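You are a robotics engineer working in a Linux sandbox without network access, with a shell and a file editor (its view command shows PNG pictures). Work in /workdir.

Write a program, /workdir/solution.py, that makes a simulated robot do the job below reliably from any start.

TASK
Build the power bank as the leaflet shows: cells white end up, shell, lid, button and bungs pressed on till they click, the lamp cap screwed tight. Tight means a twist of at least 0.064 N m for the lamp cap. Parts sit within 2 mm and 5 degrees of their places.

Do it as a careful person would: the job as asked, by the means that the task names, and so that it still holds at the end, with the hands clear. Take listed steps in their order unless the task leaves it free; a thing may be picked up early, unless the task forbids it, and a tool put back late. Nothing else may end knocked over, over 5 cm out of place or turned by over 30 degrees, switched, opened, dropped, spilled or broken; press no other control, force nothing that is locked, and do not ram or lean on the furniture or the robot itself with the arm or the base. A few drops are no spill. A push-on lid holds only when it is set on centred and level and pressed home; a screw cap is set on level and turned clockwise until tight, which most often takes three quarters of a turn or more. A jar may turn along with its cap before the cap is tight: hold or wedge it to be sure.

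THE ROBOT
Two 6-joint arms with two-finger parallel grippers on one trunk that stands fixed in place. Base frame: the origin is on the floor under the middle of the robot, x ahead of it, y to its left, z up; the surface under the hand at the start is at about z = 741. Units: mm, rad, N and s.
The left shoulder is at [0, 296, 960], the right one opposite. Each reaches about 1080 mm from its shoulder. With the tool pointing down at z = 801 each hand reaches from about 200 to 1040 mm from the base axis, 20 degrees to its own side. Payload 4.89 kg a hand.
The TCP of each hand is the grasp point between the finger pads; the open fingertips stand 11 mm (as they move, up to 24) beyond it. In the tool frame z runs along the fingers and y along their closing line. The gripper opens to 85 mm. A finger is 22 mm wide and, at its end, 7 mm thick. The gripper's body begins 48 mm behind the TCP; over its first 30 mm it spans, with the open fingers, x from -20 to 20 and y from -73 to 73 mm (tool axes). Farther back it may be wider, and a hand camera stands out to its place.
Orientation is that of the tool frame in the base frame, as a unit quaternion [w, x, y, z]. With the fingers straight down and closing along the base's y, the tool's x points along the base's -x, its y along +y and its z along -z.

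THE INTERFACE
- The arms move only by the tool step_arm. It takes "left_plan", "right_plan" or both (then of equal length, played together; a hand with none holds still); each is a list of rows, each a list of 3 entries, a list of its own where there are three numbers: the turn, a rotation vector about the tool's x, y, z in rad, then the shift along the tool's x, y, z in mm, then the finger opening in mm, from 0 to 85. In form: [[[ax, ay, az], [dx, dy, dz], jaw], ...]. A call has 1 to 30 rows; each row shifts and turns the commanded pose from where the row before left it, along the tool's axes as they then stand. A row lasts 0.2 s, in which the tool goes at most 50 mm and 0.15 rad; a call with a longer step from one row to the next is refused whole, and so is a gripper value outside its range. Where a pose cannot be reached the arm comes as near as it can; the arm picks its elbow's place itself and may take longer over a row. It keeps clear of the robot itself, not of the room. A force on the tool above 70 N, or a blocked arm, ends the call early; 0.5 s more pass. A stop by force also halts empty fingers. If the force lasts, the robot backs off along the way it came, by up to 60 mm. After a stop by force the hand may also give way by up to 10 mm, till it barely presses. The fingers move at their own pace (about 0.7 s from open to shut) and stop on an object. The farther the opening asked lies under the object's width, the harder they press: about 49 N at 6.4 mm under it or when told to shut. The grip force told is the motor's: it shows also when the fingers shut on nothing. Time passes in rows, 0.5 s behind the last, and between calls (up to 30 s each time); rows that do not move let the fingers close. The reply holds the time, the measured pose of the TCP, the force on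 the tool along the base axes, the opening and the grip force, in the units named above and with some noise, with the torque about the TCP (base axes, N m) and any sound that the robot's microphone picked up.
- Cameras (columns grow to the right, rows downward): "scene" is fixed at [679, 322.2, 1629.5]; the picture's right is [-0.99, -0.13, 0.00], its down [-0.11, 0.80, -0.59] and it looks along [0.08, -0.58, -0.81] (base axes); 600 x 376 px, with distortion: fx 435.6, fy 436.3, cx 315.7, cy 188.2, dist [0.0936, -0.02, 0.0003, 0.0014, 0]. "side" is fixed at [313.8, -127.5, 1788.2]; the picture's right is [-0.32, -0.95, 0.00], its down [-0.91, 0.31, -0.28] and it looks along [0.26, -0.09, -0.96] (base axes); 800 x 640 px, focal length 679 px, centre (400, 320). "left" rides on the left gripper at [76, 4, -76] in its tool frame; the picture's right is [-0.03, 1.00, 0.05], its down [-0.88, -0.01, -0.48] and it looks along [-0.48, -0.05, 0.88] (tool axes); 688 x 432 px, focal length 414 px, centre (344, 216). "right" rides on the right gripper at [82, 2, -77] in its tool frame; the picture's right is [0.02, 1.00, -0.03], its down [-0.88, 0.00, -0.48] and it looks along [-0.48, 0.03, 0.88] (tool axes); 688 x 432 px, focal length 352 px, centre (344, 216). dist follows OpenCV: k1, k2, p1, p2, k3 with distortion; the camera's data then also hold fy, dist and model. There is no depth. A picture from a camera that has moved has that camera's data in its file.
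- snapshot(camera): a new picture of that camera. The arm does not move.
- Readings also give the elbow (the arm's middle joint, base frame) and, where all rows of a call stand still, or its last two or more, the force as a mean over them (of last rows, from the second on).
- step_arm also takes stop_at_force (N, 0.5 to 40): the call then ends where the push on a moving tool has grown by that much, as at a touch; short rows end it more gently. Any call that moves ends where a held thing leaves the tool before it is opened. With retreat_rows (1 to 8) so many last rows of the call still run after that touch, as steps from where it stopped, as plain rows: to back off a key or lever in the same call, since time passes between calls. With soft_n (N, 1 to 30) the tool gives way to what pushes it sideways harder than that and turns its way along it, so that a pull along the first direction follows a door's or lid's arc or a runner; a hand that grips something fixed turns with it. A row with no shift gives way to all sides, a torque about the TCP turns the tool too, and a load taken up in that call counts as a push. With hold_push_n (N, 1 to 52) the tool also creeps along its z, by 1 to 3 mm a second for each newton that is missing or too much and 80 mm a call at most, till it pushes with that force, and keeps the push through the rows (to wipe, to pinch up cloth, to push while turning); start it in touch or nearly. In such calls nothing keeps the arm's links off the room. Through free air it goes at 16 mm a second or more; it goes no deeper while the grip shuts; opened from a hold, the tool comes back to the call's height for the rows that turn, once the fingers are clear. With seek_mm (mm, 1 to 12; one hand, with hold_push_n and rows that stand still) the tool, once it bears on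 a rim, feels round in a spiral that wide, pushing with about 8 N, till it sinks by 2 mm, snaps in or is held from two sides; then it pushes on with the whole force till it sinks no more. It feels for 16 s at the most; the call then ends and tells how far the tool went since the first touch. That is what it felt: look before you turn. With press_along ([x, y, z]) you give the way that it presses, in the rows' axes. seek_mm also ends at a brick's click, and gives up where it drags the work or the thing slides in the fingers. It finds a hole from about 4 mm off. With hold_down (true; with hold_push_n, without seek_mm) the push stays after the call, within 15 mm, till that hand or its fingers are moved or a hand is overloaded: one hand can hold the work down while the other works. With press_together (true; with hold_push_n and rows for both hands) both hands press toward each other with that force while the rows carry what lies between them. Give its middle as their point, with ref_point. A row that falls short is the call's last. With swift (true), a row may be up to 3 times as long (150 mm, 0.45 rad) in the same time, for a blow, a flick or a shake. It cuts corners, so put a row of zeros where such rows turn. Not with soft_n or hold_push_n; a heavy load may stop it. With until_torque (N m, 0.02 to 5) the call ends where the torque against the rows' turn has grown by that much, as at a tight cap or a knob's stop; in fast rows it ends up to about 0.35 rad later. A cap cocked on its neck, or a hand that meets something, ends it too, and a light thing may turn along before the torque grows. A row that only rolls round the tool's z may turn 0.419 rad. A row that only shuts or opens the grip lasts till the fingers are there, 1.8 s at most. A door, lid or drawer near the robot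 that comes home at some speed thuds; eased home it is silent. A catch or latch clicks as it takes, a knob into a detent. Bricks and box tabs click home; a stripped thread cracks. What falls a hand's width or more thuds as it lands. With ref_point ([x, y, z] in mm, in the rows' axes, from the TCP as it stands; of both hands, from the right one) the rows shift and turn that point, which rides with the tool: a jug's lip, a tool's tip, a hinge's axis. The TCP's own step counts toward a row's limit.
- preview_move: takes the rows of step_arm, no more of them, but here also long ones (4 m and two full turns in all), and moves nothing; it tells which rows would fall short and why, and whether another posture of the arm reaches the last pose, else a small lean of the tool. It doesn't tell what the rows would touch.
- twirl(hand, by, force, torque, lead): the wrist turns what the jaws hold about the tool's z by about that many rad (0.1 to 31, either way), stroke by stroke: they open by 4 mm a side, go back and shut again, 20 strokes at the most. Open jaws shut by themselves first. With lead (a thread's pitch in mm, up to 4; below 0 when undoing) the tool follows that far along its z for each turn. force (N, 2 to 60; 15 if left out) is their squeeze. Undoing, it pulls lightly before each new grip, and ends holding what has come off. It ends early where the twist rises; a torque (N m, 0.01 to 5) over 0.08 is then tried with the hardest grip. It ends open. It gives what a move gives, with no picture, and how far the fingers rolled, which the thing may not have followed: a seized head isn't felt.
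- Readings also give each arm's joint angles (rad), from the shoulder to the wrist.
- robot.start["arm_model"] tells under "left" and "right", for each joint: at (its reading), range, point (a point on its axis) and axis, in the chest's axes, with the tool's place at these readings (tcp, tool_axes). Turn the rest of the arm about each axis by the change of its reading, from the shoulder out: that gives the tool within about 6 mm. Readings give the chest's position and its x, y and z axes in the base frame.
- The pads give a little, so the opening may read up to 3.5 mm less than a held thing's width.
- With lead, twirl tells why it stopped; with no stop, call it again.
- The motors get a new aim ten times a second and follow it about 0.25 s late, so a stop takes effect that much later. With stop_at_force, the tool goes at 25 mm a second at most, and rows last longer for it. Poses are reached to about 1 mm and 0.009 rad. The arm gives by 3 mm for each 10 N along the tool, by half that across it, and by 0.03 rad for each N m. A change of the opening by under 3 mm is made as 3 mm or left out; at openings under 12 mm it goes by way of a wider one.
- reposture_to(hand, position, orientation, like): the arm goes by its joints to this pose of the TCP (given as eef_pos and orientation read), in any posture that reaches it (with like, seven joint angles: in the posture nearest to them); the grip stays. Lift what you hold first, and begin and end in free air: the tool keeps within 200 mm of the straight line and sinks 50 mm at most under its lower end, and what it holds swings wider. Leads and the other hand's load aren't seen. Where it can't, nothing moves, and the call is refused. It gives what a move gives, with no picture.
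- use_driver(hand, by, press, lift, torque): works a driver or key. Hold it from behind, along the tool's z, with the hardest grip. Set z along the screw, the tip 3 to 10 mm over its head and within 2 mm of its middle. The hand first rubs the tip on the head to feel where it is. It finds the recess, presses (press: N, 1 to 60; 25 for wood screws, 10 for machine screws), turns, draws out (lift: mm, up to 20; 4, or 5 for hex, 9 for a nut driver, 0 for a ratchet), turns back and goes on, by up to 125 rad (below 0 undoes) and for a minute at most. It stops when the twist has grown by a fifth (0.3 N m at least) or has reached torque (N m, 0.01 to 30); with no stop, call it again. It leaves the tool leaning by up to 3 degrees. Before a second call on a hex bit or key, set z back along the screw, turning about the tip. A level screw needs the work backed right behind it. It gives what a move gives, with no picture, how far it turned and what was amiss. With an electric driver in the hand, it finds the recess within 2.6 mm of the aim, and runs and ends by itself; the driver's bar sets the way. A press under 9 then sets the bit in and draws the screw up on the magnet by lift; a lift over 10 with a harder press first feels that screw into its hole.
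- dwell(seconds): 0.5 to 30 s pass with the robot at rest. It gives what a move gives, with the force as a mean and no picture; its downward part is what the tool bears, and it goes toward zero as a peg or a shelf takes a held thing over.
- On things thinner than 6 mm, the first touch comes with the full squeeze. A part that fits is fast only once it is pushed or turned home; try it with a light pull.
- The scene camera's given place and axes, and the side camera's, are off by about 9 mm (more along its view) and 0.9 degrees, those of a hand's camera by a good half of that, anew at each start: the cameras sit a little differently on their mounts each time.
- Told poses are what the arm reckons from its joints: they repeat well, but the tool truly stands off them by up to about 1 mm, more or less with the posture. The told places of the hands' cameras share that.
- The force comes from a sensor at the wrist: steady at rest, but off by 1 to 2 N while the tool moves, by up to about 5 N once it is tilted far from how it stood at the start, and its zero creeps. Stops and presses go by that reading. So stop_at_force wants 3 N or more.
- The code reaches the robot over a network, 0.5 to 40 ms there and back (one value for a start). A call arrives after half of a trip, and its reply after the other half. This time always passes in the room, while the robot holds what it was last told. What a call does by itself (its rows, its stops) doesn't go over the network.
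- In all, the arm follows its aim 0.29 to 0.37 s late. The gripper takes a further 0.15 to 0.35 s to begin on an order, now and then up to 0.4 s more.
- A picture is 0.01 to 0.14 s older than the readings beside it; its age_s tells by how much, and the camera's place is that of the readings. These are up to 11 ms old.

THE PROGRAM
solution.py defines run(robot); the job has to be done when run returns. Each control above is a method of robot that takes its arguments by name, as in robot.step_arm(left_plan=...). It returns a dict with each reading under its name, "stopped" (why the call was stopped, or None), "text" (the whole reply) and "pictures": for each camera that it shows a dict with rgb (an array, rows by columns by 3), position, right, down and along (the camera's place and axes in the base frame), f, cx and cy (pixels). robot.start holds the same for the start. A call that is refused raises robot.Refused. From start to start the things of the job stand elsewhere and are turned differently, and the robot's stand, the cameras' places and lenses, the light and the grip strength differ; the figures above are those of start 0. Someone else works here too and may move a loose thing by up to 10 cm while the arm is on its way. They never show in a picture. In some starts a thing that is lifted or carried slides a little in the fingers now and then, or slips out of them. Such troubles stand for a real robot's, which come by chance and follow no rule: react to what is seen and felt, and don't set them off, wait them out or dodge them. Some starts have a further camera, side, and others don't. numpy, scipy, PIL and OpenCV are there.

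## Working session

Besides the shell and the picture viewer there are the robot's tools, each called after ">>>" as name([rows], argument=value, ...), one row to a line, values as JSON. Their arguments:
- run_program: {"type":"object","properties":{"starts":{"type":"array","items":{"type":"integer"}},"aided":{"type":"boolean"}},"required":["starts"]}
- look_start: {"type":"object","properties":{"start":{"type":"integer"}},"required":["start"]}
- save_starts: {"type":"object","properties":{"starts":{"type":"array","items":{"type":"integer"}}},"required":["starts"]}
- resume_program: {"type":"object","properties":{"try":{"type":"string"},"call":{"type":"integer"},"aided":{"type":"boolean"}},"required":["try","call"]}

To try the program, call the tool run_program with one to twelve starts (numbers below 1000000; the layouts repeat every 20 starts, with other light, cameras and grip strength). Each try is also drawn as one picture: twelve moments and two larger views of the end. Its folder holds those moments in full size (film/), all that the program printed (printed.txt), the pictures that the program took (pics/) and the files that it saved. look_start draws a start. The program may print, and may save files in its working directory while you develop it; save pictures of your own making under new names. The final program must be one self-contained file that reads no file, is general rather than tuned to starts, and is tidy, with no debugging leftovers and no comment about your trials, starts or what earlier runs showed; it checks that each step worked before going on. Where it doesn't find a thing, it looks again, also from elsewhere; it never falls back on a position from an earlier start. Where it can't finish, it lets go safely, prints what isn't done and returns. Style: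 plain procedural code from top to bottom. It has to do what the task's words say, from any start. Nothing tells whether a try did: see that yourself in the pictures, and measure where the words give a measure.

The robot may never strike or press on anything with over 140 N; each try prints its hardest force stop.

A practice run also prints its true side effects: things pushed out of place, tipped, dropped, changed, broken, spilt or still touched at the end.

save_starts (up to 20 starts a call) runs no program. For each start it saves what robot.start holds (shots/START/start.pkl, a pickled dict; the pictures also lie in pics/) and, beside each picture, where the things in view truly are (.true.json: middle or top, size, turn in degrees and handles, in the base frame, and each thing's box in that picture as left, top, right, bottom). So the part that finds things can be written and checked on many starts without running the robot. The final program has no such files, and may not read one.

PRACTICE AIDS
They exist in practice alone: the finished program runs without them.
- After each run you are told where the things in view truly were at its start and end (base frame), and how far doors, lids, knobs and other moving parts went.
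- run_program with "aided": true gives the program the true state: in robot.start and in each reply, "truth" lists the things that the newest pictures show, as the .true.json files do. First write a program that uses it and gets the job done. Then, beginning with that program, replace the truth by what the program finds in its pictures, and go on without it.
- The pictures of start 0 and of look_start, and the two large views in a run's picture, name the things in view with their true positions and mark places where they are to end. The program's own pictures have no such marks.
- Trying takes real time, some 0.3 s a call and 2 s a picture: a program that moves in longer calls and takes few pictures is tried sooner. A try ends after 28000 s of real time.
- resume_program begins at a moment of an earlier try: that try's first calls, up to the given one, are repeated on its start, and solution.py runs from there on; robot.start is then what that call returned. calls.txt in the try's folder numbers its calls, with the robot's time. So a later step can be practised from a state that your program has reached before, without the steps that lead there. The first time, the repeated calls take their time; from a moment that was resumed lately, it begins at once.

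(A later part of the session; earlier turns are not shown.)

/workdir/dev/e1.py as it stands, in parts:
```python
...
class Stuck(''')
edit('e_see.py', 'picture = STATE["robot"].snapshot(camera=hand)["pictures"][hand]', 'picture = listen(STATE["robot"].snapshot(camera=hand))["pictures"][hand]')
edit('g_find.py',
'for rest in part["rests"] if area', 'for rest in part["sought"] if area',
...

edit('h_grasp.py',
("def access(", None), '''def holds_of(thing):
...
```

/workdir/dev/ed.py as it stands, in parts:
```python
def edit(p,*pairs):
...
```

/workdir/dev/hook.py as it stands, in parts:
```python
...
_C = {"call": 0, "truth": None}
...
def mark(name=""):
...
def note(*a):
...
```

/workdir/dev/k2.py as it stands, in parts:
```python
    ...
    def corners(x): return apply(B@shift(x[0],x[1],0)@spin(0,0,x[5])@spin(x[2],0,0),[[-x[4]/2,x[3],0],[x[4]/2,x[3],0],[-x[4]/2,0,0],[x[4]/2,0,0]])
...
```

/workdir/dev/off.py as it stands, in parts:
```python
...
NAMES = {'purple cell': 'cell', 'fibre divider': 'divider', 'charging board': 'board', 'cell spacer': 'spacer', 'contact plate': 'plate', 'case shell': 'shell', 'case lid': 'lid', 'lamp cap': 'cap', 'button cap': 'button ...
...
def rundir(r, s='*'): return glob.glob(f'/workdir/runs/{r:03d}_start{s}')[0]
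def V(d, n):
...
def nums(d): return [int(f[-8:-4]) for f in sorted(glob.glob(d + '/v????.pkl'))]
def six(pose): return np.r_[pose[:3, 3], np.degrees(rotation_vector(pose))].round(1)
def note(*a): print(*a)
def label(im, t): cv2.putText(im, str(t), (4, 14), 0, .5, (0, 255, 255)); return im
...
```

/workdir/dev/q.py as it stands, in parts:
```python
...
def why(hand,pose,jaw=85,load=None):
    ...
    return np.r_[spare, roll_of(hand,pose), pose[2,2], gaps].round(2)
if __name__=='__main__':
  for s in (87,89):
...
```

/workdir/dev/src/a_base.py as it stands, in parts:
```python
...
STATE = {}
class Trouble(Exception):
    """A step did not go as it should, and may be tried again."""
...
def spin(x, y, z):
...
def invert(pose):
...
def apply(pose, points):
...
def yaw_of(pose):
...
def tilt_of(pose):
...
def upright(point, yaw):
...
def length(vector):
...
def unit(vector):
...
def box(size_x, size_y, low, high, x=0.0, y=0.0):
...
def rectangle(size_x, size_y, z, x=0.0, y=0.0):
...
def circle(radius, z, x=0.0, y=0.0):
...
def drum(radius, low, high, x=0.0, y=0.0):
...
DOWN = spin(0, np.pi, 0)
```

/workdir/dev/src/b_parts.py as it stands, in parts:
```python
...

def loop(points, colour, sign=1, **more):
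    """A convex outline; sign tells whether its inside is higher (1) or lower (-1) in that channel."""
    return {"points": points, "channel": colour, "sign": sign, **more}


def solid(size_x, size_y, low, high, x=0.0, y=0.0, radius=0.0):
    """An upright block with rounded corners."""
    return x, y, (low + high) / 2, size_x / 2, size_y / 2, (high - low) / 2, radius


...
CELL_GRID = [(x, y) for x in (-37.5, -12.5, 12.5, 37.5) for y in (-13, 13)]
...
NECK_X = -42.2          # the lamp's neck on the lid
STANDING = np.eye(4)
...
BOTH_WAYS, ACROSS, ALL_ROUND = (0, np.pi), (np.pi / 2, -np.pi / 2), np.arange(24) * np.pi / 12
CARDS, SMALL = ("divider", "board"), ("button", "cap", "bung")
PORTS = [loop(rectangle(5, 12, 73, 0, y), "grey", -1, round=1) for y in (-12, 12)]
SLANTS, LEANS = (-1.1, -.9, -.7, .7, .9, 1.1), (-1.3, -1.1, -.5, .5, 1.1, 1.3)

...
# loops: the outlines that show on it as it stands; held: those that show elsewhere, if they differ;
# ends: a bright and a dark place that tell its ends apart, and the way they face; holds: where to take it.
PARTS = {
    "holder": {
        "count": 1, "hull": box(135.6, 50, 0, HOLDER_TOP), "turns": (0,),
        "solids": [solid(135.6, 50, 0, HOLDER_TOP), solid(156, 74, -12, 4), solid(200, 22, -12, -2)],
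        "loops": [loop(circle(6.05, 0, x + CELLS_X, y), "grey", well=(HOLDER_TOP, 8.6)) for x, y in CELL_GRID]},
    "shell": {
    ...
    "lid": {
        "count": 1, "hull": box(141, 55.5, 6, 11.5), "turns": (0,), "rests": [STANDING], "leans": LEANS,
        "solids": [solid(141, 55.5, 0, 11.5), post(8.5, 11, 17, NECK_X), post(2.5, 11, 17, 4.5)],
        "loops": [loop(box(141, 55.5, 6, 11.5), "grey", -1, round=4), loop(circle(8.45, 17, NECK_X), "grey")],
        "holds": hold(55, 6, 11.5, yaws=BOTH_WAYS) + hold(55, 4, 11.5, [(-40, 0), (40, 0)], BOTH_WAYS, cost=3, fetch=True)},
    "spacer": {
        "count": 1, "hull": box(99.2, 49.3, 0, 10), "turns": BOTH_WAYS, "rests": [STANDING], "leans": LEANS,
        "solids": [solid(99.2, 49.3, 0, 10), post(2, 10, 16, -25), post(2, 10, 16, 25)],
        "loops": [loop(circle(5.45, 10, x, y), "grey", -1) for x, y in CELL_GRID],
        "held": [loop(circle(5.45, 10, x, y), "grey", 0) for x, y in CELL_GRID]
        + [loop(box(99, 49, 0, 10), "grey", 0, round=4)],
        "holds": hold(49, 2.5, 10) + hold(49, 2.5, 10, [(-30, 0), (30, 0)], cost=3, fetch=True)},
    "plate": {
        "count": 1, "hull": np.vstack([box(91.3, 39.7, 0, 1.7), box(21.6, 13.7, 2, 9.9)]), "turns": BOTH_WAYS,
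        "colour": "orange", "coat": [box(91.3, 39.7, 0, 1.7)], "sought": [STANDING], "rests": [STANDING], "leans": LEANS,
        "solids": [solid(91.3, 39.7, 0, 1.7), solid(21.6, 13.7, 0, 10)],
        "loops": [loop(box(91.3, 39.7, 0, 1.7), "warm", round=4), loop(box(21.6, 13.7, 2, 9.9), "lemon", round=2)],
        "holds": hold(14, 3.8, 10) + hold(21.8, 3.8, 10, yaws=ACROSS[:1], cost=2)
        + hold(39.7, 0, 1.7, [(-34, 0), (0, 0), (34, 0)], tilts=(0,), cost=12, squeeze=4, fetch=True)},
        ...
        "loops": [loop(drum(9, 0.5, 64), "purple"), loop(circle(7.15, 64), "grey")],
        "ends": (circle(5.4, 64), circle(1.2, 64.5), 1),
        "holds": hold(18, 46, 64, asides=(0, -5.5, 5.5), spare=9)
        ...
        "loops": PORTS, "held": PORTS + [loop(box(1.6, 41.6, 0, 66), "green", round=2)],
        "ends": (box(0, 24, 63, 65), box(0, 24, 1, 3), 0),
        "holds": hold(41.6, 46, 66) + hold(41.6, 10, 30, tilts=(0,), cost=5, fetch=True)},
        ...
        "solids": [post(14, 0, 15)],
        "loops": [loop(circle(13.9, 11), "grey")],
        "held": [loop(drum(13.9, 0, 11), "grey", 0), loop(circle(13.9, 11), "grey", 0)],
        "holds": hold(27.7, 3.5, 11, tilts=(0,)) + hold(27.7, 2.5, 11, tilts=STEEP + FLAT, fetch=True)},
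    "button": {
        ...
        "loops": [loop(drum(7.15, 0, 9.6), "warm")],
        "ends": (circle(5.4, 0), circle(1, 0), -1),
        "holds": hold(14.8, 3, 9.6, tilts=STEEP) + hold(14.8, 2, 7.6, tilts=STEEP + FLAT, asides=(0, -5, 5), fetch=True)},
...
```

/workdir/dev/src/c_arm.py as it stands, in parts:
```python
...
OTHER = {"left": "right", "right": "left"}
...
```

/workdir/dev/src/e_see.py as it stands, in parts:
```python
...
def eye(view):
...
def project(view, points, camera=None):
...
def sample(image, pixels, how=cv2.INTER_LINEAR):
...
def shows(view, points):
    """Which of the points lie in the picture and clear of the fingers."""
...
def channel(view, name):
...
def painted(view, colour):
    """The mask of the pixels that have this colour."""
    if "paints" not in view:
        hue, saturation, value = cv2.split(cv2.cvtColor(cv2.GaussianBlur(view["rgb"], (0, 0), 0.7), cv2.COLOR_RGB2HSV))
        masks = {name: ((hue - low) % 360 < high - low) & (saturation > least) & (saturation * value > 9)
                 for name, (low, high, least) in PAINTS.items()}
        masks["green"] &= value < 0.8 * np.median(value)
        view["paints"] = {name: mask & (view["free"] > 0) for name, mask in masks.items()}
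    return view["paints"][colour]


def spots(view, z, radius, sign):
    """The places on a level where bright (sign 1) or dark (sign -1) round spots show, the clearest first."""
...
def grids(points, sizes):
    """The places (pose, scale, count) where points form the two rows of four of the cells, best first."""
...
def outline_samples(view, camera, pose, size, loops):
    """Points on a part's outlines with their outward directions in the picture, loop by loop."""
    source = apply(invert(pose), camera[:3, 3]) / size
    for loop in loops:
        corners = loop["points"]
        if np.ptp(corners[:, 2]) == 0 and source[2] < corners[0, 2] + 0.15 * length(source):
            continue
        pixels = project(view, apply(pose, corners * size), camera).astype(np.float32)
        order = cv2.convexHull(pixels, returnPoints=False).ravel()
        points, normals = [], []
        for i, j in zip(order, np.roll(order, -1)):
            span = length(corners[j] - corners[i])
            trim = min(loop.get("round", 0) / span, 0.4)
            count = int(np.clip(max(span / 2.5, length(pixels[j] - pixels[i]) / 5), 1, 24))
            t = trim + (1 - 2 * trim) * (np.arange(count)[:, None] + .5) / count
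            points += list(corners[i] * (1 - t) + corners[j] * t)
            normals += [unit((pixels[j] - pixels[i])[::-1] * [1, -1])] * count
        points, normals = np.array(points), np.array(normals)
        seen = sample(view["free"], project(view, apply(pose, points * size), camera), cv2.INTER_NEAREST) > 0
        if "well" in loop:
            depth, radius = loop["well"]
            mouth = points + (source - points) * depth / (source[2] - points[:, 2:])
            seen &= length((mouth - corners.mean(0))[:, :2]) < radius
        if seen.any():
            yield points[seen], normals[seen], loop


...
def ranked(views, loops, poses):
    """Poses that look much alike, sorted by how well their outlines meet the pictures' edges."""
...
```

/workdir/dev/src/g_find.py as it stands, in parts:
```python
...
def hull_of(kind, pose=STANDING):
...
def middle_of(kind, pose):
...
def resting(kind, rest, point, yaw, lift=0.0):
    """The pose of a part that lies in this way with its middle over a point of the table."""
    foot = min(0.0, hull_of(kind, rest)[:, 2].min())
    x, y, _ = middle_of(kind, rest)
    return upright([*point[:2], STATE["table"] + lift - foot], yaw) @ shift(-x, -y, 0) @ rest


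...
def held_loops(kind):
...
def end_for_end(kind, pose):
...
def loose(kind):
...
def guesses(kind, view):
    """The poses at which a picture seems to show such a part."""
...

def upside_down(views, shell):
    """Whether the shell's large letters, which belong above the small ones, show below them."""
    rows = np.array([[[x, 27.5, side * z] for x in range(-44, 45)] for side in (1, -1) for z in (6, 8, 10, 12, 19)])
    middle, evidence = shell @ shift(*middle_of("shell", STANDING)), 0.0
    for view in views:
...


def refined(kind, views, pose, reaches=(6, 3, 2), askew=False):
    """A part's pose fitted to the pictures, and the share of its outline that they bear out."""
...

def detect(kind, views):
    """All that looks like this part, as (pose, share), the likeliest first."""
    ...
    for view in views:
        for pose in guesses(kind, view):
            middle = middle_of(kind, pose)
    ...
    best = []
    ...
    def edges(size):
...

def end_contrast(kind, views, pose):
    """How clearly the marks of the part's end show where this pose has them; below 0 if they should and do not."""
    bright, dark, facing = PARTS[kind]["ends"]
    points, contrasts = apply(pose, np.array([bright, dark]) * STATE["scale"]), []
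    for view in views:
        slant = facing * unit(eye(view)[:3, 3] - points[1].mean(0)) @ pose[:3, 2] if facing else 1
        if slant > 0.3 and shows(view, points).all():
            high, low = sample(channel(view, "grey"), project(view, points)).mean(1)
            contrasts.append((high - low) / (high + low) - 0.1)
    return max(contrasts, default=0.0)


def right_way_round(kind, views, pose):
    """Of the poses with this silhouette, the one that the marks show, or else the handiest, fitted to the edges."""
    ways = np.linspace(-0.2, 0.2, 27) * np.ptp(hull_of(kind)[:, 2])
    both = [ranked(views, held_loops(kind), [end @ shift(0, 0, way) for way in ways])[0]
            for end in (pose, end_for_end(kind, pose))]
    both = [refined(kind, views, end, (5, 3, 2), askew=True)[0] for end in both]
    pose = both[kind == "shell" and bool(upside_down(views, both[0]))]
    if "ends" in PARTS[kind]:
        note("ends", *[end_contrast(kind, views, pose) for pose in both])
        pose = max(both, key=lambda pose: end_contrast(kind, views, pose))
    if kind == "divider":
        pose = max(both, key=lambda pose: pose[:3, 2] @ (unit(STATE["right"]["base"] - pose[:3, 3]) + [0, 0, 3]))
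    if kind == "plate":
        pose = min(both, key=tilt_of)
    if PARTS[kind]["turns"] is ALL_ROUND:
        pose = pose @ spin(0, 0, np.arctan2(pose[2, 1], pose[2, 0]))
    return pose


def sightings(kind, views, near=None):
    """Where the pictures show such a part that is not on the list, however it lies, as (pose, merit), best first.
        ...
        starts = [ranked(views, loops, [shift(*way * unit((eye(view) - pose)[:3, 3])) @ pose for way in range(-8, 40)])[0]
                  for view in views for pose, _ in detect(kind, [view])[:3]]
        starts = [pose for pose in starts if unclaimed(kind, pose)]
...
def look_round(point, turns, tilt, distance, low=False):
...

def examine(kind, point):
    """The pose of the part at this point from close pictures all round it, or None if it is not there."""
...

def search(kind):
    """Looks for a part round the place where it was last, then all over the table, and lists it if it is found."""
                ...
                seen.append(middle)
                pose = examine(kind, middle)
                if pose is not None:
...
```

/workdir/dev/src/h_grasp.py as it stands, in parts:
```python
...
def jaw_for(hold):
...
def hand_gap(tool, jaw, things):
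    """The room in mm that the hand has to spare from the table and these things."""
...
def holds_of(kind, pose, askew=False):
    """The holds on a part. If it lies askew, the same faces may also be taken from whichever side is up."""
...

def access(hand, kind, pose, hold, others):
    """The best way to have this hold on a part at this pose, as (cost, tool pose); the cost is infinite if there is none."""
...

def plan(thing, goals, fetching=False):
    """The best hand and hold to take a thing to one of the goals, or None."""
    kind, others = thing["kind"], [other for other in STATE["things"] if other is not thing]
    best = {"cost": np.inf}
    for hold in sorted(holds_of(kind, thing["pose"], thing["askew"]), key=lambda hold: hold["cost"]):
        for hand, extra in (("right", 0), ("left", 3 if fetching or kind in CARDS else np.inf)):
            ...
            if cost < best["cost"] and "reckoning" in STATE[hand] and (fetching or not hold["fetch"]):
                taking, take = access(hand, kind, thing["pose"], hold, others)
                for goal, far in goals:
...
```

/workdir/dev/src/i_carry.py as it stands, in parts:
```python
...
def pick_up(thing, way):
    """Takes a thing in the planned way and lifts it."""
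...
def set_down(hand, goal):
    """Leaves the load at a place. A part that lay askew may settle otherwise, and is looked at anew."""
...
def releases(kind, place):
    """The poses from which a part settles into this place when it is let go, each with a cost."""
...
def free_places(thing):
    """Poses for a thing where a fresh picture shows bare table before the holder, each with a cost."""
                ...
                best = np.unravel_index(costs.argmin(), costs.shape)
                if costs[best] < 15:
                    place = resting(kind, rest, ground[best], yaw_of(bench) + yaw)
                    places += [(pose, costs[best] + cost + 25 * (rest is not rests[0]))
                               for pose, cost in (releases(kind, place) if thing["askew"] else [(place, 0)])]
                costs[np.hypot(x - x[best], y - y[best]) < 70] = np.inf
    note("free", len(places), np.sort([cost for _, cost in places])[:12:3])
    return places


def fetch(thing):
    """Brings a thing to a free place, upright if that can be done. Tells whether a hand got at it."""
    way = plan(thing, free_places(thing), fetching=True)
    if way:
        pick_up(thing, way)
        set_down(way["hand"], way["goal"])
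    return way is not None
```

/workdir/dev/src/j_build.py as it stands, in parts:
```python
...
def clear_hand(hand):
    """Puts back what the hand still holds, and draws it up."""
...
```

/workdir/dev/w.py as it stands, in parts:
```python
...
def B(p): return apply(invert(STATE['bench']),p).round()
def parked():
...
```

View /workdir/dev/v.png

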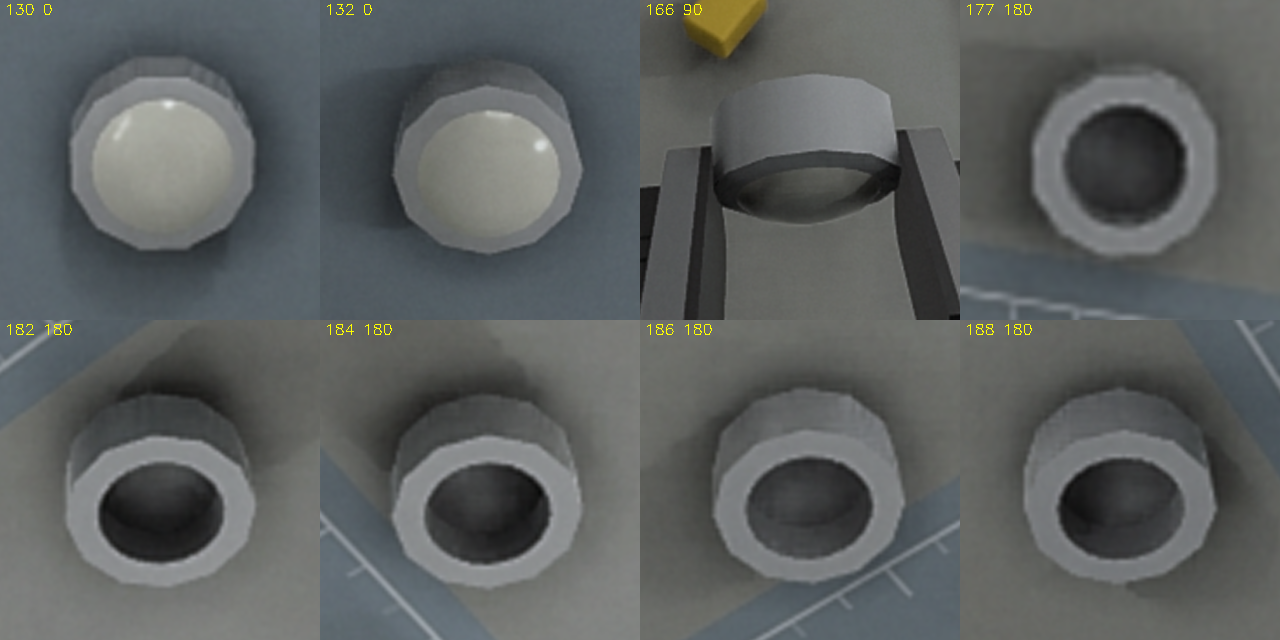

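```bash
cd /workdir/dev && cat > p8.py <<'EOF'
exec(open('/workdir/dev/q.py').read().split("if __name__")[0])
d=rundir(33,104); v=V(d,75); parked()
globals()['look_at']=lambda *a,**k: v; globals()['take_turn']=lambda h:None
kind='lid'; th=loose(kind)[0]; others=[o for o in STATE['things'] if o is not th]
pl=free_places(th)
h=[h for h in holds_of(kind,th['pose'],True) if h['tilt']==1.0 and h['aside']==0 and h['point'][0]<-30][0]
for place,c in pl[::4]:
    for lean in (-1.2,1.2):
        g=resting(kind, spin(0, lean, 0) @ DOWN, place[:3, 3], yaw_of(place))
        tool=g@h['grip']; jaw=jaw_for(h)
        if tool[2,2]<-.4: print(lean,B(tool[:3,3]),round(access('right',kind,g,h,others)[0],1),'room',why('right',tool,jaw)[:7],'gap',round(hand_gap(tool,jaw,others),1))
EOF
python3 p8.py | sed 's/np.float64//g'
```

```text
free 48 [0.66 0.7  0.81 0.94]
1.2 [-220. -240.   33.] inf room [118.87   2.7   -0.59 224.42  45.43  28.53 216.01] gap -32.1
1.2 [-274. -259.   33.] inf room [157.88   2.34  -0.59 179.52  33.6   28.53 100.41] gap -32.1
1.2 [-321. -246.   33.] inf room [214.98   1.66  -0.59 167.35  26.76  28.53  37.16] gap -32.1
1.2 [-312. -258.   33.] inf room [305.52   0.83  -0.59 172.02  33.04  28.53   0.45] gap -32.1
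1.2 [-287. -246.   33.] inf room [236.21   0.22  -0.59 219.42  56.76   8.4   37.01] gap -32.1
1.2 [-164. -259.   33.] inf room [101.23  -0.41  -0.59 372.17  57.84  13.08  66.56] gap -32.1
1.2 [-208. -240.   33.] inf room [167.75  -1.02  -0.59 378.89  57.85  28.53 159.95] gap -32.1
1.2 [-262. -253.   33.] inf room [269.61  -1.73  -0.59 344.05  57.85  28.53 242.62] gap -32.1
1.2 [-315. -234.   33.] inf room [181.05  -2.33  -0.59 331.35  57.85  28.53 274.38] gap -32.1
1.2 [-312. -246.   33.] inf room [ 87.08  -2.74  -0.59 327.18  57.84  28.53 278.61] gap -32.1
1.2 [-293. -234.   33.] inf room [ 30.39  -3.03  -0.59 303.87  57.84  28.53 275.26] gap -32.1
1.2 [-176. -253.   33.] inf room [124.7    2.96  -0.59 268.62  57.83  28.53 244.75] gap -32.1
```

```bash
cd /workdir/dev && python3 - <<'EOF'
from ed import edit
edit('h_grasp.py',
'''def plan(thing, goals, fetching=False):
    """The best hand and hold to take a thing to one of the goals, or None."""
    kind, others = thing["kind"], [other for other in STATE["things"] if other is not thing]
''','''def plan(thing, goals, fetching=False, pose=None):
    """The best hand and hold to take a thing from where it is, or from a given pose, to one of the goals, or None."""
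    kind, others = thing["kind"], [other for other in STATE["things"] if other is not thing]
    pose = thing["pose"] if pose is None else pose
''',
'holds_of(kind, thing["pose"], thing["askew"]), key','holds_of(kind, pose, thing["askew"]), key',
'access(hand, kind, thing["pose"], hold, others)','access(hand, kind, pose, hold, others)')
edit('i_carry.py',
('                if costs[best] < 15:','                costs[np.hypot(x - x[best]'),'''                if costs[best] < 15:
                    places.append((resting(kind, rest, ground[best], yaw_of(bench) + yaw), costs[best]))
''',
('    note("free"',''),'''    note("free", len(places), np.sort([cost for _, cost in places])[:12:3])
    return sorted(places, key=lambda place: place[1])


def fetch(thing):
    """Stands a thing on a free place, or else lays it so that this can be done next. Tells whether a hand got at it."""
    places = free_places(thing)
    goals = [[(pose, cost + more) for pose, more in releases(thing["kind"], place)[:None if thing["askew"] else 1]]
             for place, cost in places]
    standing = [goal for group in goals if tilt_of(group[0][0]) < 0.1 for goal in group]
    lying = [group for group in goals if tilt_of(group[0][0]) >= 0.1]
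    way = plan(thing, standing, True)
    for group in lying:
        if way is None or way["cost"] > 40:
            halfway = plan(thing, group, True)
            if halfway and halfway["cost"] < 25 and plan(thing, standing, True, group[0][0]):
                way = halfway
    way = way or plan(thing, sum(lying, []), True)
    if way:
        pick_up(thing, way)
        set_down(way["hand"], way["goal"])
    return way is not None


''')
edit('b_parts.py','''"turns": (0,), "rests": [STANDING], "leans"''','''"turns": (0,), "rests": [STANDING, DOWN], "leans"''',
'''"turns": BOTH_WAYS, "rests": [STANDING], "leans"''','''"turns": BOTH_WAYS, "rests": [STANDING, DOWN], "leans"''',
'''"sought": [STANDING], "rests": [STANDING], "leans"''','''"sought": [STANDING],
        "rests": [STANDING, DOWN], "leans"''')
edit('g_find.py','''    foot = min(0.0, hull_of(kind, rest)[:, 2].min())
''','''    solids = np.array(PARTS[kind]["solids"]) * STATE["scale"]
    foot = (solids[:, :3] @ rest[2, :3] - solids[:, 3:6] @ np.abs(rest[2, :3])).min()
''')
EOF
cat > t4.py <<'EOF'

def overturn(kind):
  for attempt in range(2):
    thing = loose(kind)[0]
    places = free_places(thing)
    thing["askew"] = True
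    goals = []
    for place, cost in places:
        for yaw in ALL_ROUND[::2] if kind in ("cap", "button") else (0,):
            for lean in (-1.2, 1.2) if kind not in SMALL else (0.6, 0.9, 1.1, 1.3, 1.57):
                for lift in (0,) if kind not in SMALL else (0, 10, 20, 35):
                    goals.append((resting(kind, spin(0, lean, 0) @ DOWN, place[:3, 3], yaw_of(place) + yaw, lift), cost + lift * _LIFT + 30 * abs(lean)))
    way = plan(thing, goals, True)
    note("overturn", kind, way and (way["cost"], way["hold"]["tilt"], way["hold"]["point"], tilt_of(way["goal"])))
    if way:
        pick_up(thing, way)
        set_down(way["hand"], way["goal"])
        return way
    for place, cost in places:
        if plan(thing, goals, True, place):
            thing["askew"] = False
            way = plan(thing, [(place, 0)], True)
            if way:
                pick_up(thing, way)
                set_down(way["hand"], way["goal"])
                break
            thing["askew"] = True
def resumed():
    for kind in _KINDS:
        try:
            way = overturn(kind)
            if way:
                mark()
                point = np.r_[middle_of(kind, way["goal"])[:2], STATE["table"] + 20]
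                look_round(point, (1.1, 0, -1.1), 0.2, 360)
                t = [t for t in _C["truth"] if kind in t["name"] and (kind != "cap" or "lamp" in t["name"])][0]
                note("TRUE", t)
                look_round(np.array(t["centre"]), (2.3, 0.8, -0.8, -2.3), -0.3, 190 + length(np.ptp(hull_of(kind), axis=0)), low=True)
        except Trouble as t:
            print(t)
            for h in OTHER: clear_hand(h)
    mark()
EOF
./build.sh t4.py hook.py resume.py
```

```text
(no output)
```

>>> resume_program(try="031_start104", call=41, aided=true)

```text
start 104: the program ran to its end; ended at 506 s after 190 calls; force stops 0; side effects: none; picture: runs/034_start104/film.png
truly, at the start (base frame, mm): purple cell middle [702.0, 195.0, 765.0], turned 48.0 degrees; purple cell middle [816.0, 47.0, 765.0], turned 61.0 degrees; purple cell middle [553.0, 37.0, 769.0], turned 29.0 degrees; purple cell middle [748.0, 104.0, 765.0], turned -115.0 degrees; purple cell middle [543.0, -3.0, 769.0], turned 179.0 degrees; purple cell middle [584.0, -13.0, 769.0], turned -139.0 degrees; purple cell middle [585.0, -202.0, 765.0], turned 175.0 degrees; purple cell middle [748.0, -178.0, 765.0], turned -99.0 degrees; fibre divider middle [710.0, 27.0, 768.0], turned -90.0 degrees; charging board middle [710.0, -18.0, 773.0], turned -90.0 degrees; cell spacer middle [540.0, -275.0, 740.0], turned -4.0 degrees; contact plate middle [820.0, -119.0, 747.0], turned 80.0 degrees; case shell middle [800.0, -462.0, 773.0], turned -97.0 degrees; case lid middle [860.0, 145.0, 740.0], turned 17.0 degrees; lamp cap middle [632.0, -356.0, 740.0], turned -64.0 degrees; button cap middle [578.0, -551.0, 737.0], turned -121.0 degrees
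truly, at the end (base frame, mm): purple cell middle [702.0, 195.0, 765.0], turned 48.0 degrees; purple cell middle [816.0, 47.0, 765.0], turned 61.0 degrees; purple cell middle [553.0, 37.0, 769.0], turned 29.0 degrees; purple cell middle [748.0, 104.0, 765.0], turned -115.0 degrees; purple cell middle [543.0, -3.0, 769.0], turned 179.0 degrees; purple cell middle [584.0, -13.0, 769.0], turned -139.0 degrees; purple cell middle [585.0, -202.0, 765.0], turned 175.0 degrees; purple cell middle [748.0, -178.0, 765.0], turned -99.0 degrees; fibre divider middle [710.0, 27.0, 768.0], turned -90.0 degrees; charging board middle [710.0, -18.0, 773.0], turned -90.0 degrees; cell spacer middle [402.0, -220.0, 740.0], turned 118.0 degrees; contact plate middle [456.0, -117.0, 737.0], turned 88.0 degrees; case shell middle [800.0, -462.0, 773.0], turned -97.0 degrees; case lid middle [446.0, 46.0, 740.0], turned -124.0 degrees; lamp cap middle [499.0, -166.0, 740.0], turned -53.0 degrees; button cap middle [578.0, -551.0, 737.0], turned -121.0 degrees
the plate was not gripped as it should be
```

```bash
cd /workdir/dev && grep -vE "free|last look" ../runs/034_start104/notes.txt | sed 's/np.float64//g' | cut -c1-150; python3 - <<'EOF'
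exec(open('/workdir/dev/w.py').read())
print(nums(rundir(34,104)))
EOF
```

```text
45 overturn lid None
50 lid left 0 0 cost 3.25 share 0.81 [ 1.4 -1.3 -0.6  0.   0.  -0.2] z -1.2
61 grip 0.39 [0.6, -0.5, 0.7]
64 in hand 0.84 0.84 [ 0.  -0.1  0.4  0. ] 
73 down 0 0 -1.37 None
78 overturn lid ((46.77809224123358), 1.0, ((-0.0), (-0.0)), (1.9415926535897934))
80 lid right 1.0 0 cost 46.78 share 1.0 [-0.9 -0.2 -2.   0.1  1.  -0.1] z -2.03
89 grip -0.01 [0.8, 2.3, 1.8]
92 in hand 0.96 0.97 [-0.2  0.3  0.2 -0. ] 
101 down 0 0 -0.62 None
109 TRUE {'name': 'case lid', 'centre': [446.0, 46.0, 740.0], 'size': [144.0, 56.0, 17.0], 'yaw': -124.0, 'tilt': 180, 'foot_top_z': [732.0, 749.0]}
120 overturn plate None
124 plate right 0 0 cost 1.01 share 0.98 [-0.  -0.9 -1.   0.   0.  -0.1] z 9.93
131 grip 0.09 [0.8, -0.7, 0.5]
134 in hand 0.83 0.83 [-0.   0.2  0.1 -0. ] 
142 down 0 0 -0.26 None
146 overturn plate ((59.129127067005776), 1.0, ((-34.0), (-0.0)), (1.941592653589793))
148 plate right 1.0 0 cost 59.13 share 0.97 [-1.   0.5 -0.4 -0.3 -0.6 -0. ] z -0.42
158 grip -4.27 [1.0, 3.1, 3.1]
163 overturn spacer ((51.03537929149493), 1.0, ((-30.0), (-0.0)), (1.9415926535897934))
165 spacer right 1.0 0 cost 51.04 share 0.86 [-2.2  0.   1.  -0.1 -0.7  0.1] z -0.19
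170 grip -0.18 [0.1, 0.1, 0.2]
173 in hand 0.56 0.55 [ 0.2  0.1  0.1 -0. ] 
175 down 0 0 0.12 None
183 TRUE {'name': 'cell spacer', 'centre': [402.0, -220.0, 740.0], 'size': [102.0, 50.0, 16.0], 'yaw': 118.0, 'tilt': 180, 'foot_top_z': [732.0, 748.0
194 overturn cap ((53.51285010554411), 1.0, (0, 0), (1.8415926535897933))
196 cap right 1.0 0 cost 53.51 share 0.96 [ 1.8 -0.1  0.4 -0.  -0.2  2.4] z -0.3
207 grip -0.21 [0.5, -1.9, -0.8]
210 in hand 0.7 0.72 [-1.1  0.3  1.8  0. ] 
215 down 0 0 -8.93 None
223 TRUE {'name': 'lamp cap', 'centre': [499.0, -166.0, 740.0], 'size': [29.0, 29.0, 16.0], 'yaw': -53.0, 'tilt': 180, 'foot_top_z': [732.0, 747.0]}
[45, 48, 50, 60, 64, 78, 80, 92, 105, 107, 109, 112, 114, 116, 118, 120, 122, 124, 130, 134, 146, 148, 163, 165, 173, 179, 181, 183, 186, 188, 190, 192, 194, 196, 210, 219, 221, 223, 225, 227, 229, 231]
```

```bash
cd /workdir/dev && python3 zt.py 34 104 4 lid:92,112,114,116 spacer:163,186,188,190
```

```text
(no output)
```

View /workdir/dev/v.png

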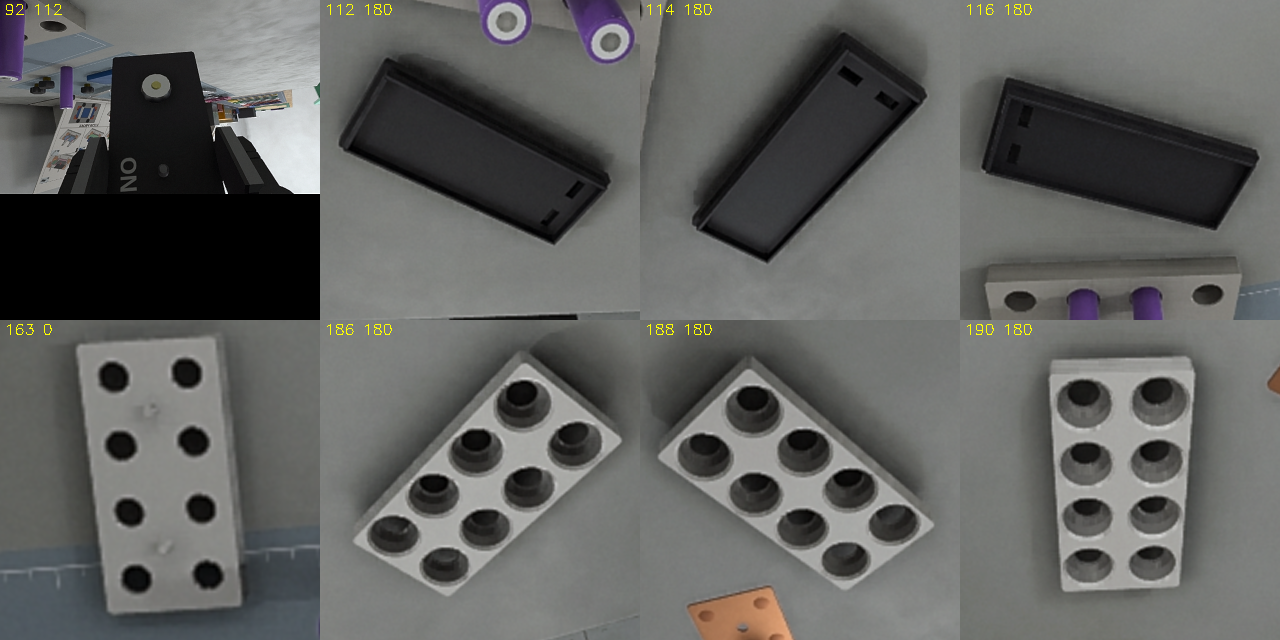

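```bash
cd /workdir/dev
python3 - <<'EOF'
from ed import edit
edit('b_parts.py',
('def loop(points','def solid('),'''def loop(points, colour, sign=1, **more):
    """A convex outline; sign tells whether its inside is higher (1) or lower (-1) in that channel.

    It shows from above (facing 1, as flat ones do unless told otherwise), from below (-1) or from all sides (0).
    """
    return {"points": points, "channel": colour, "sign": sign, "facing": int(np.ptp(points[:, 2]) == 0), **more}


''',
'''# ends: a bright and a dark place that tell its ends apart, and the way they face; holds: where to take it.''',
'''# ends: a channel, places high and low in it that tell its ends apart, and the way they face; holds: where to take it.''',
'''"turns": (0,), "rests": [STANDING, DOWN], "leans": LEANS,''','''"turns": (0,),
        "colour": "black", "coat": [box(140, 54.5, 1, 11.5)], "rests": [STANDING, DOWN], "leans": LEANS,''',
'''        "loops": [loop(box(141, 55.5, 6, 11.5), "grey", -1, round=4), loop(circle(8.45, 17, NECK_X), "grey")],
''','''        "loops": [loop(box(141, 55.5, 6, 11.5), "grey", -1, round=4, facing=1), loop(circle(8.45, 17, NECK_X), "grey"),
                  loop(np.vstack([box(141, 55.5, 6, 11.5), rectangle(136, 50.5, 0)]), "grey", -1, round=4, facing=-1)],
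        "ends": ("grey", circle(5.5, 17, NECK_X), circle(19, 11.5, NECK_X), 1),
''',
'''        "loops": [loop(circle(5.45, 10, x, y), "grey", -1) for x, y in CELL_GRID],
        "held": [loop(circle(5.45, 10, x, y), "grey", 0) for x, y in CELL_GRID]
        + [loop(box(99, 49, 0, 10), "grey", 0, round=4)],
''','''        "loops": POCKETS + [loop(circle(5.45, 10, x, y), "grey", -1) for x, y in CELL_GRID],
        "held": POCKETS + [loop(circle(5.45, 10, x, y), "grey", 0) for x, y in CELL_GRID]
        + [loop(box(99, 49, 0, 10), "grey", 0, round=4)],
        "ends": ("grey", circle(3, 0), circle(8, 0, 12.5, 13), -1),
''',
'''loop(box(21.6, 13.7, 2, 9.9), "lemon", round=2)],
''','''loop(box(21.6, 13.7, 2, 9.9), "lemon", round=2, facing=1)],
        "ends": ("lemon", circle(4, 9.9), circle(4, 1.7, 36), 1),
''',
'"ends": (circle(5.4, 64)','"ends": ("grey", circle(5.4, 64)',
'"ends": (box(0, 24, 63, 65), box(0, 24, 1, 3), 0)','"ends": ("green", box(0, 24, 1, 3), box(0, 24, 63, 65), 0)',
'"ends": (circle(5.4, 0)','"ends": ("grey", circle(5.4, 0)',
'''        "loops": [loop(circle(13.9, 11), "grey")],
        "held": [loop(drum(13.9, 0, 11), "grey", 0), loop(circle(13.9, 11), "grey", 0)],
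''','''        "loops": HOLLOW + [loop(circle(13.9, 11), "grey")],
        "held": HOLLOW + [loop(drum(13.9, 0, 11), "grey", 0), loop(circle(13.9, 11), "grey", 0)],
        "ends": ("grey", circle(11.5, 0), circle(6, 0), -1),
''',
'''SLANTS, LEANS =''','''POCKETS = [loop(circle(10.4, 0, x, y), "grey", -1, facing=-1) for x, y in CELL_GRID]
HOLLOW = [loop(circle(13.9, 0), "grey", facing=-1), loop(circle(9.6, 0), "grey", -1, facing=-1)]
SLANTS, LEANS =''')
edit('e_see.py',
'''        if np.ptp(corners[:, 2]) == 0 and source[2] < corners[0, 2] + 0.15 * length(source):
''','''        if loop["facing"] and loop["facing"] * (source[2] - corners[0, 2]) < 0.15 * length(source):
''',
'''        masks["green"] &= value < 0.8 * np.median(value)
''','''        masks["green"] &= value < 0.8 * np.median(value)
        masks["black"] = (value < 0.55 * np.median(value)) & (saturation * value < 14)
''')
edit('g_find.py',
'''def upside_down(views, shell):''','''def overturned(kind, view):
    """The poses at which a picture seems to show the hollow of the cap or the pockets of the spacer."""
    scale = STATE["scale"]
    points = spots(view, STATE["table"] + 15.5 * scale, 10 * scale, -1)
    if kind == "cap":
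        return [resting(kind, DOWN, point, 0) for point in points[:30]]
    return [resting(kind, DOWN, pose[:3, 3], yaw_of(pose)) for pose, _, _ in grids(points, (0.9 * scale, 1.1 * scale))[:12:4]]


def upside_down(views, shell):''',
'''def detect(kind, views):''','''def detect(kind, views, finder=guesses):''',
'''        for pose in guesses(kind, view):''','''        for pose in finder(kind, view):''',
('def end_contrast(','def sightings('),'''def end_contrast(kind, views, pose):
    """How clearly the marks of the part's end show where this pose has them; below 0 if they should and do not."""
    name, high, low, facing = PARTS[kind]["ends"]
    points, contrasts = apply(pose, np.array([high, low]) * STATE["scale"]), []
    for view in views:
        slant = facing * unit(eye(view)[:3, 3] - points[1].mean(0)) @ pose[:3, 2] if facing else 1
        if slant > 0.3 and shows(view, points).all():
            (high, low), grey = (sample(channel(view, one), project(view, points)).mean(1) for one in (name, "grey"))
            contrasts.append((high - low) / grey.sum() - 0.1)
    return max(contrasts, default=0.0)


def right_way_round(kind, views, pose):
    """Of the poses with this silhouette, the one that the marks show, or else the handiest, fitted to the edges."""
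    ways = np.linspace(-0.2, 0.2, 27) * max(20, np.ptp(hull_of(kind)[:, 2]))
    poses = [ranked(views, held_loops(kind), [end @ upright([0, 0, way], yaw) for way in ways])[0]
             for yaw in (BOTH_WAYS if kind == "lid" else (0,)) for end in (pose, end_for_end(kind, pose))]
    poses = [refined(kind, views, pose, (5, 3, 2), askew=True)[0] for pose in poses]
    pose = poses[kind == "shell" and bool(upside_down(views, poses[0]))]
    if "ends" in PARTS[kind]:
        note("ends", *[end_contrast(kind, views, pose) for pose in poses])
        pose = max(poses, key=lambda pose: end_contrast(kind, views, pose) + 0.03 * pose[2, 2])
    if kind == "divider":
        pose = max(poses, key=lambda pose: pose[:3, 2] @ (unit(STATE["right"]["base"] - pose[:3, 3]) + [0, 0, 3]))
    if PARTS[kind]["turns"] is ALL_ROUND:
        pose = pose @ spin(0, 0, np.arctan2(pose[2, 1], pose[2, 0]))
    return pose


''',
'''                  for view in views for pose, _ in detect(kind, [view])[:3]]''',
'''                  for view in views for finder in (guesses, overturned) for pose, _ in detect(kind, [view], finder)[:3]]''',
('def examine(','def search('),'''def examine(kind, pose, merit):
    """The pose of a part that was sighted, from close pictures all round it, or None if it is not there."""
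    point, found = middle_of(kind, pose), []
    views = look_round(point, (2.3, 0.8, -0.8, -2.3), -0.3, 190 + length(np.ptp(hull_of(kind), axis=0)), low=True)
    for pose, merit in sightings(kind, views, point)[:1] + [(pose, merit / 2)]:
        pose = right_way_round(kind, views, pose)
        share = refined(kind, views, pose, (2,), askew=True)[1]
        note("examined", kind, merit, share, six(invert(STATE["bench"]) @ pose)[:3], np.degrees(tilt_of(pose)))
        found.append((merit + share, pose))
    merit, pose = max(found, key=lambda item: item[0])
    return pose if merit > 1 else None


''',
'pose = examine(kind, middle)','pose = examine(kind, pose, merit)')
EOF
cat > d8.py <<'EOF'
# replay searches offline: d8.py run start kind firstview [...]
exec(open('/workdir/dev/w.py').read())
def replay(r,s,kind,n0,quiet=False):
    d=rundir(r,s); ns=[n for n in nums(d) if n>=n0][:7]
    vs=[V(d,n) for n in ns]; parked()
    T=[t for t in vs[-1]['truth'] or [] if NAMES.get(t['name'])==kind]
    groups=[vs[:3],vs[3:]]
    def lr(point,turns,*a,**k): return groups[len(turns)==4]
    def sv(): raise Trouble('survey')
    globals().update(look_round=lr,survey=sv)
    t=time.time(); n=len(STATE['things'])
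    try: search(kind)
    except Trouble as e: print('  NOT FOUND'); return
    th=STATE['things'][-1]; m=middle_of(kind,th['pose'])
    tr=min(T,key=lambda t:length(m-t['centre'])) if T else None
    print('=>',r,s,kind,n0,th['kind'],'tilt',np.degrees(tilt_of(th['pose'])).round(),th['askew'],tr and ((m-tr['centre']).round(1),tr['tilt']),round(time.time()-t),'s')
    return vs,th
if __name__=='__main__':
    for a in sys.argv[1:]:
        r,s,k,n=a.split(','); replay(int(r),s,k,int(n))
EOF
sed -i 's/^def note(\*a): print(\*a)/def note(*a): print(" ", *[round(float(x), 2) if isinstance(x, (float, np.floating)) else x for x in a])/' off.py
python3 d8.py 34,104,lid,105 34,104,spacer,179 34,104,cap,219 33,104,cap,175 31,114,plate,419 31,100,button,494 31,111,board,305 31,102,lid,509 | grep -v sighting
```

```text
  ends 0.0 0.0 -0.04 0.0
  examined lid 0.84 0.64 [-214.6 -245.5   -0.9] 1.1
  ends -0.0 0.0 -0.03 0.0
  examined lid 0.41 0.65 [-214.4 -245.4   -0.8] 0.16
=> 34 104 lid 105 lid tilt 0.0 False (array([-0.2,  0.5,  2.1]), 180) 3 s
  ends 0.0 0.46
  examined spacer 0.66 0.62 [  52.9 -280.5   14.9] 179.96
  ends 0.46 0.0
  examined spacer 0.36 0.61 [  52.9 -280.5   15. ] 179.85
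=> 34 104 spacer 179 spacer tilt 180.0 True (array([-0.4,  0.4,  3. ]), 180) 3 s
  ends 0.44 0.0
  examined cap 0.94 0.96 [  -4.8 -185.5   15. ] 179.84
  ends 0.44 0.0
  examined cap 0.48 0.96 [  -4.8 -185.5   15. ] 179.94
=> 34 104 cap 219 cap tilt 180.0 True (array([-0.5,  0.7,  2.6]), 180) 8 s
  ends 0.47 0.0
  examined cap 0.96 0.96 [ 147.5 -134.7   15.1] 179.98
  ends 0.47 0.0
  examined cap 0.48 0.95 [ 147.5 -134.7   15. ] 179.93
=> 33 104 cap 175 cap tilt 180.0 True (array([-0. ,  0.7,  2.6]), 180) 7 s
  ends -0.1 0.0
  examined plate 0.93 0.97 [ -9.9 140.4  10.9] 177.05
  ends -0.1 0.0
  examined plate 0.43 0.99 [ -9.9 140.4  10.9] 177.1
=> 31 114 plate 419 plate tilt 180.0 True (array([-0.2, -0.6,  0.4]), 177) 1 s
  ends 0.0 -0.1
  examined button 0.97 1.0 [ -71.4 -263.6    0.6] 1.51
  ends 0.0 -0.1
  examined button 0.46 1.0 [ -71.4 -263.5    0.6] 0.57
=> 31 100 button 494 button tilt 0.0 False (array([-0.7,  1.1, -0.8]), 0) 1 s
  ends -0.11 0.07
  examined board 0.64 0.27 [-172.2   67.8   64.3] 169.06
  ends -0.06 0.06
  examined board 0.47 0.29 [-177.3   71.4   57.5] 177.91
  ends -0.11 0.07
  examined board 0.64 0.27 [-172.2   67.8   64.3] 169.06
  ends -0.08 0.06
  examined board 0.22 0.31 [-186.7   51.8   34.9] 90.8
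  NOT FOUND
  ends -0.04 0.0 0.44 0.0
  examined lid 0.89 0.92 [-213.4 -219.7   -1.3] 0.23
  ends 0.44 0.0 -0.04 0.0
  examined lid 0.48 0.92 [-213.4 -219.7   -1.3] 0.24
=> 31 102 lid 509 lid tilt 0.0 False (array([1.4, 0.6, 0.6]), 0) 3 s
```

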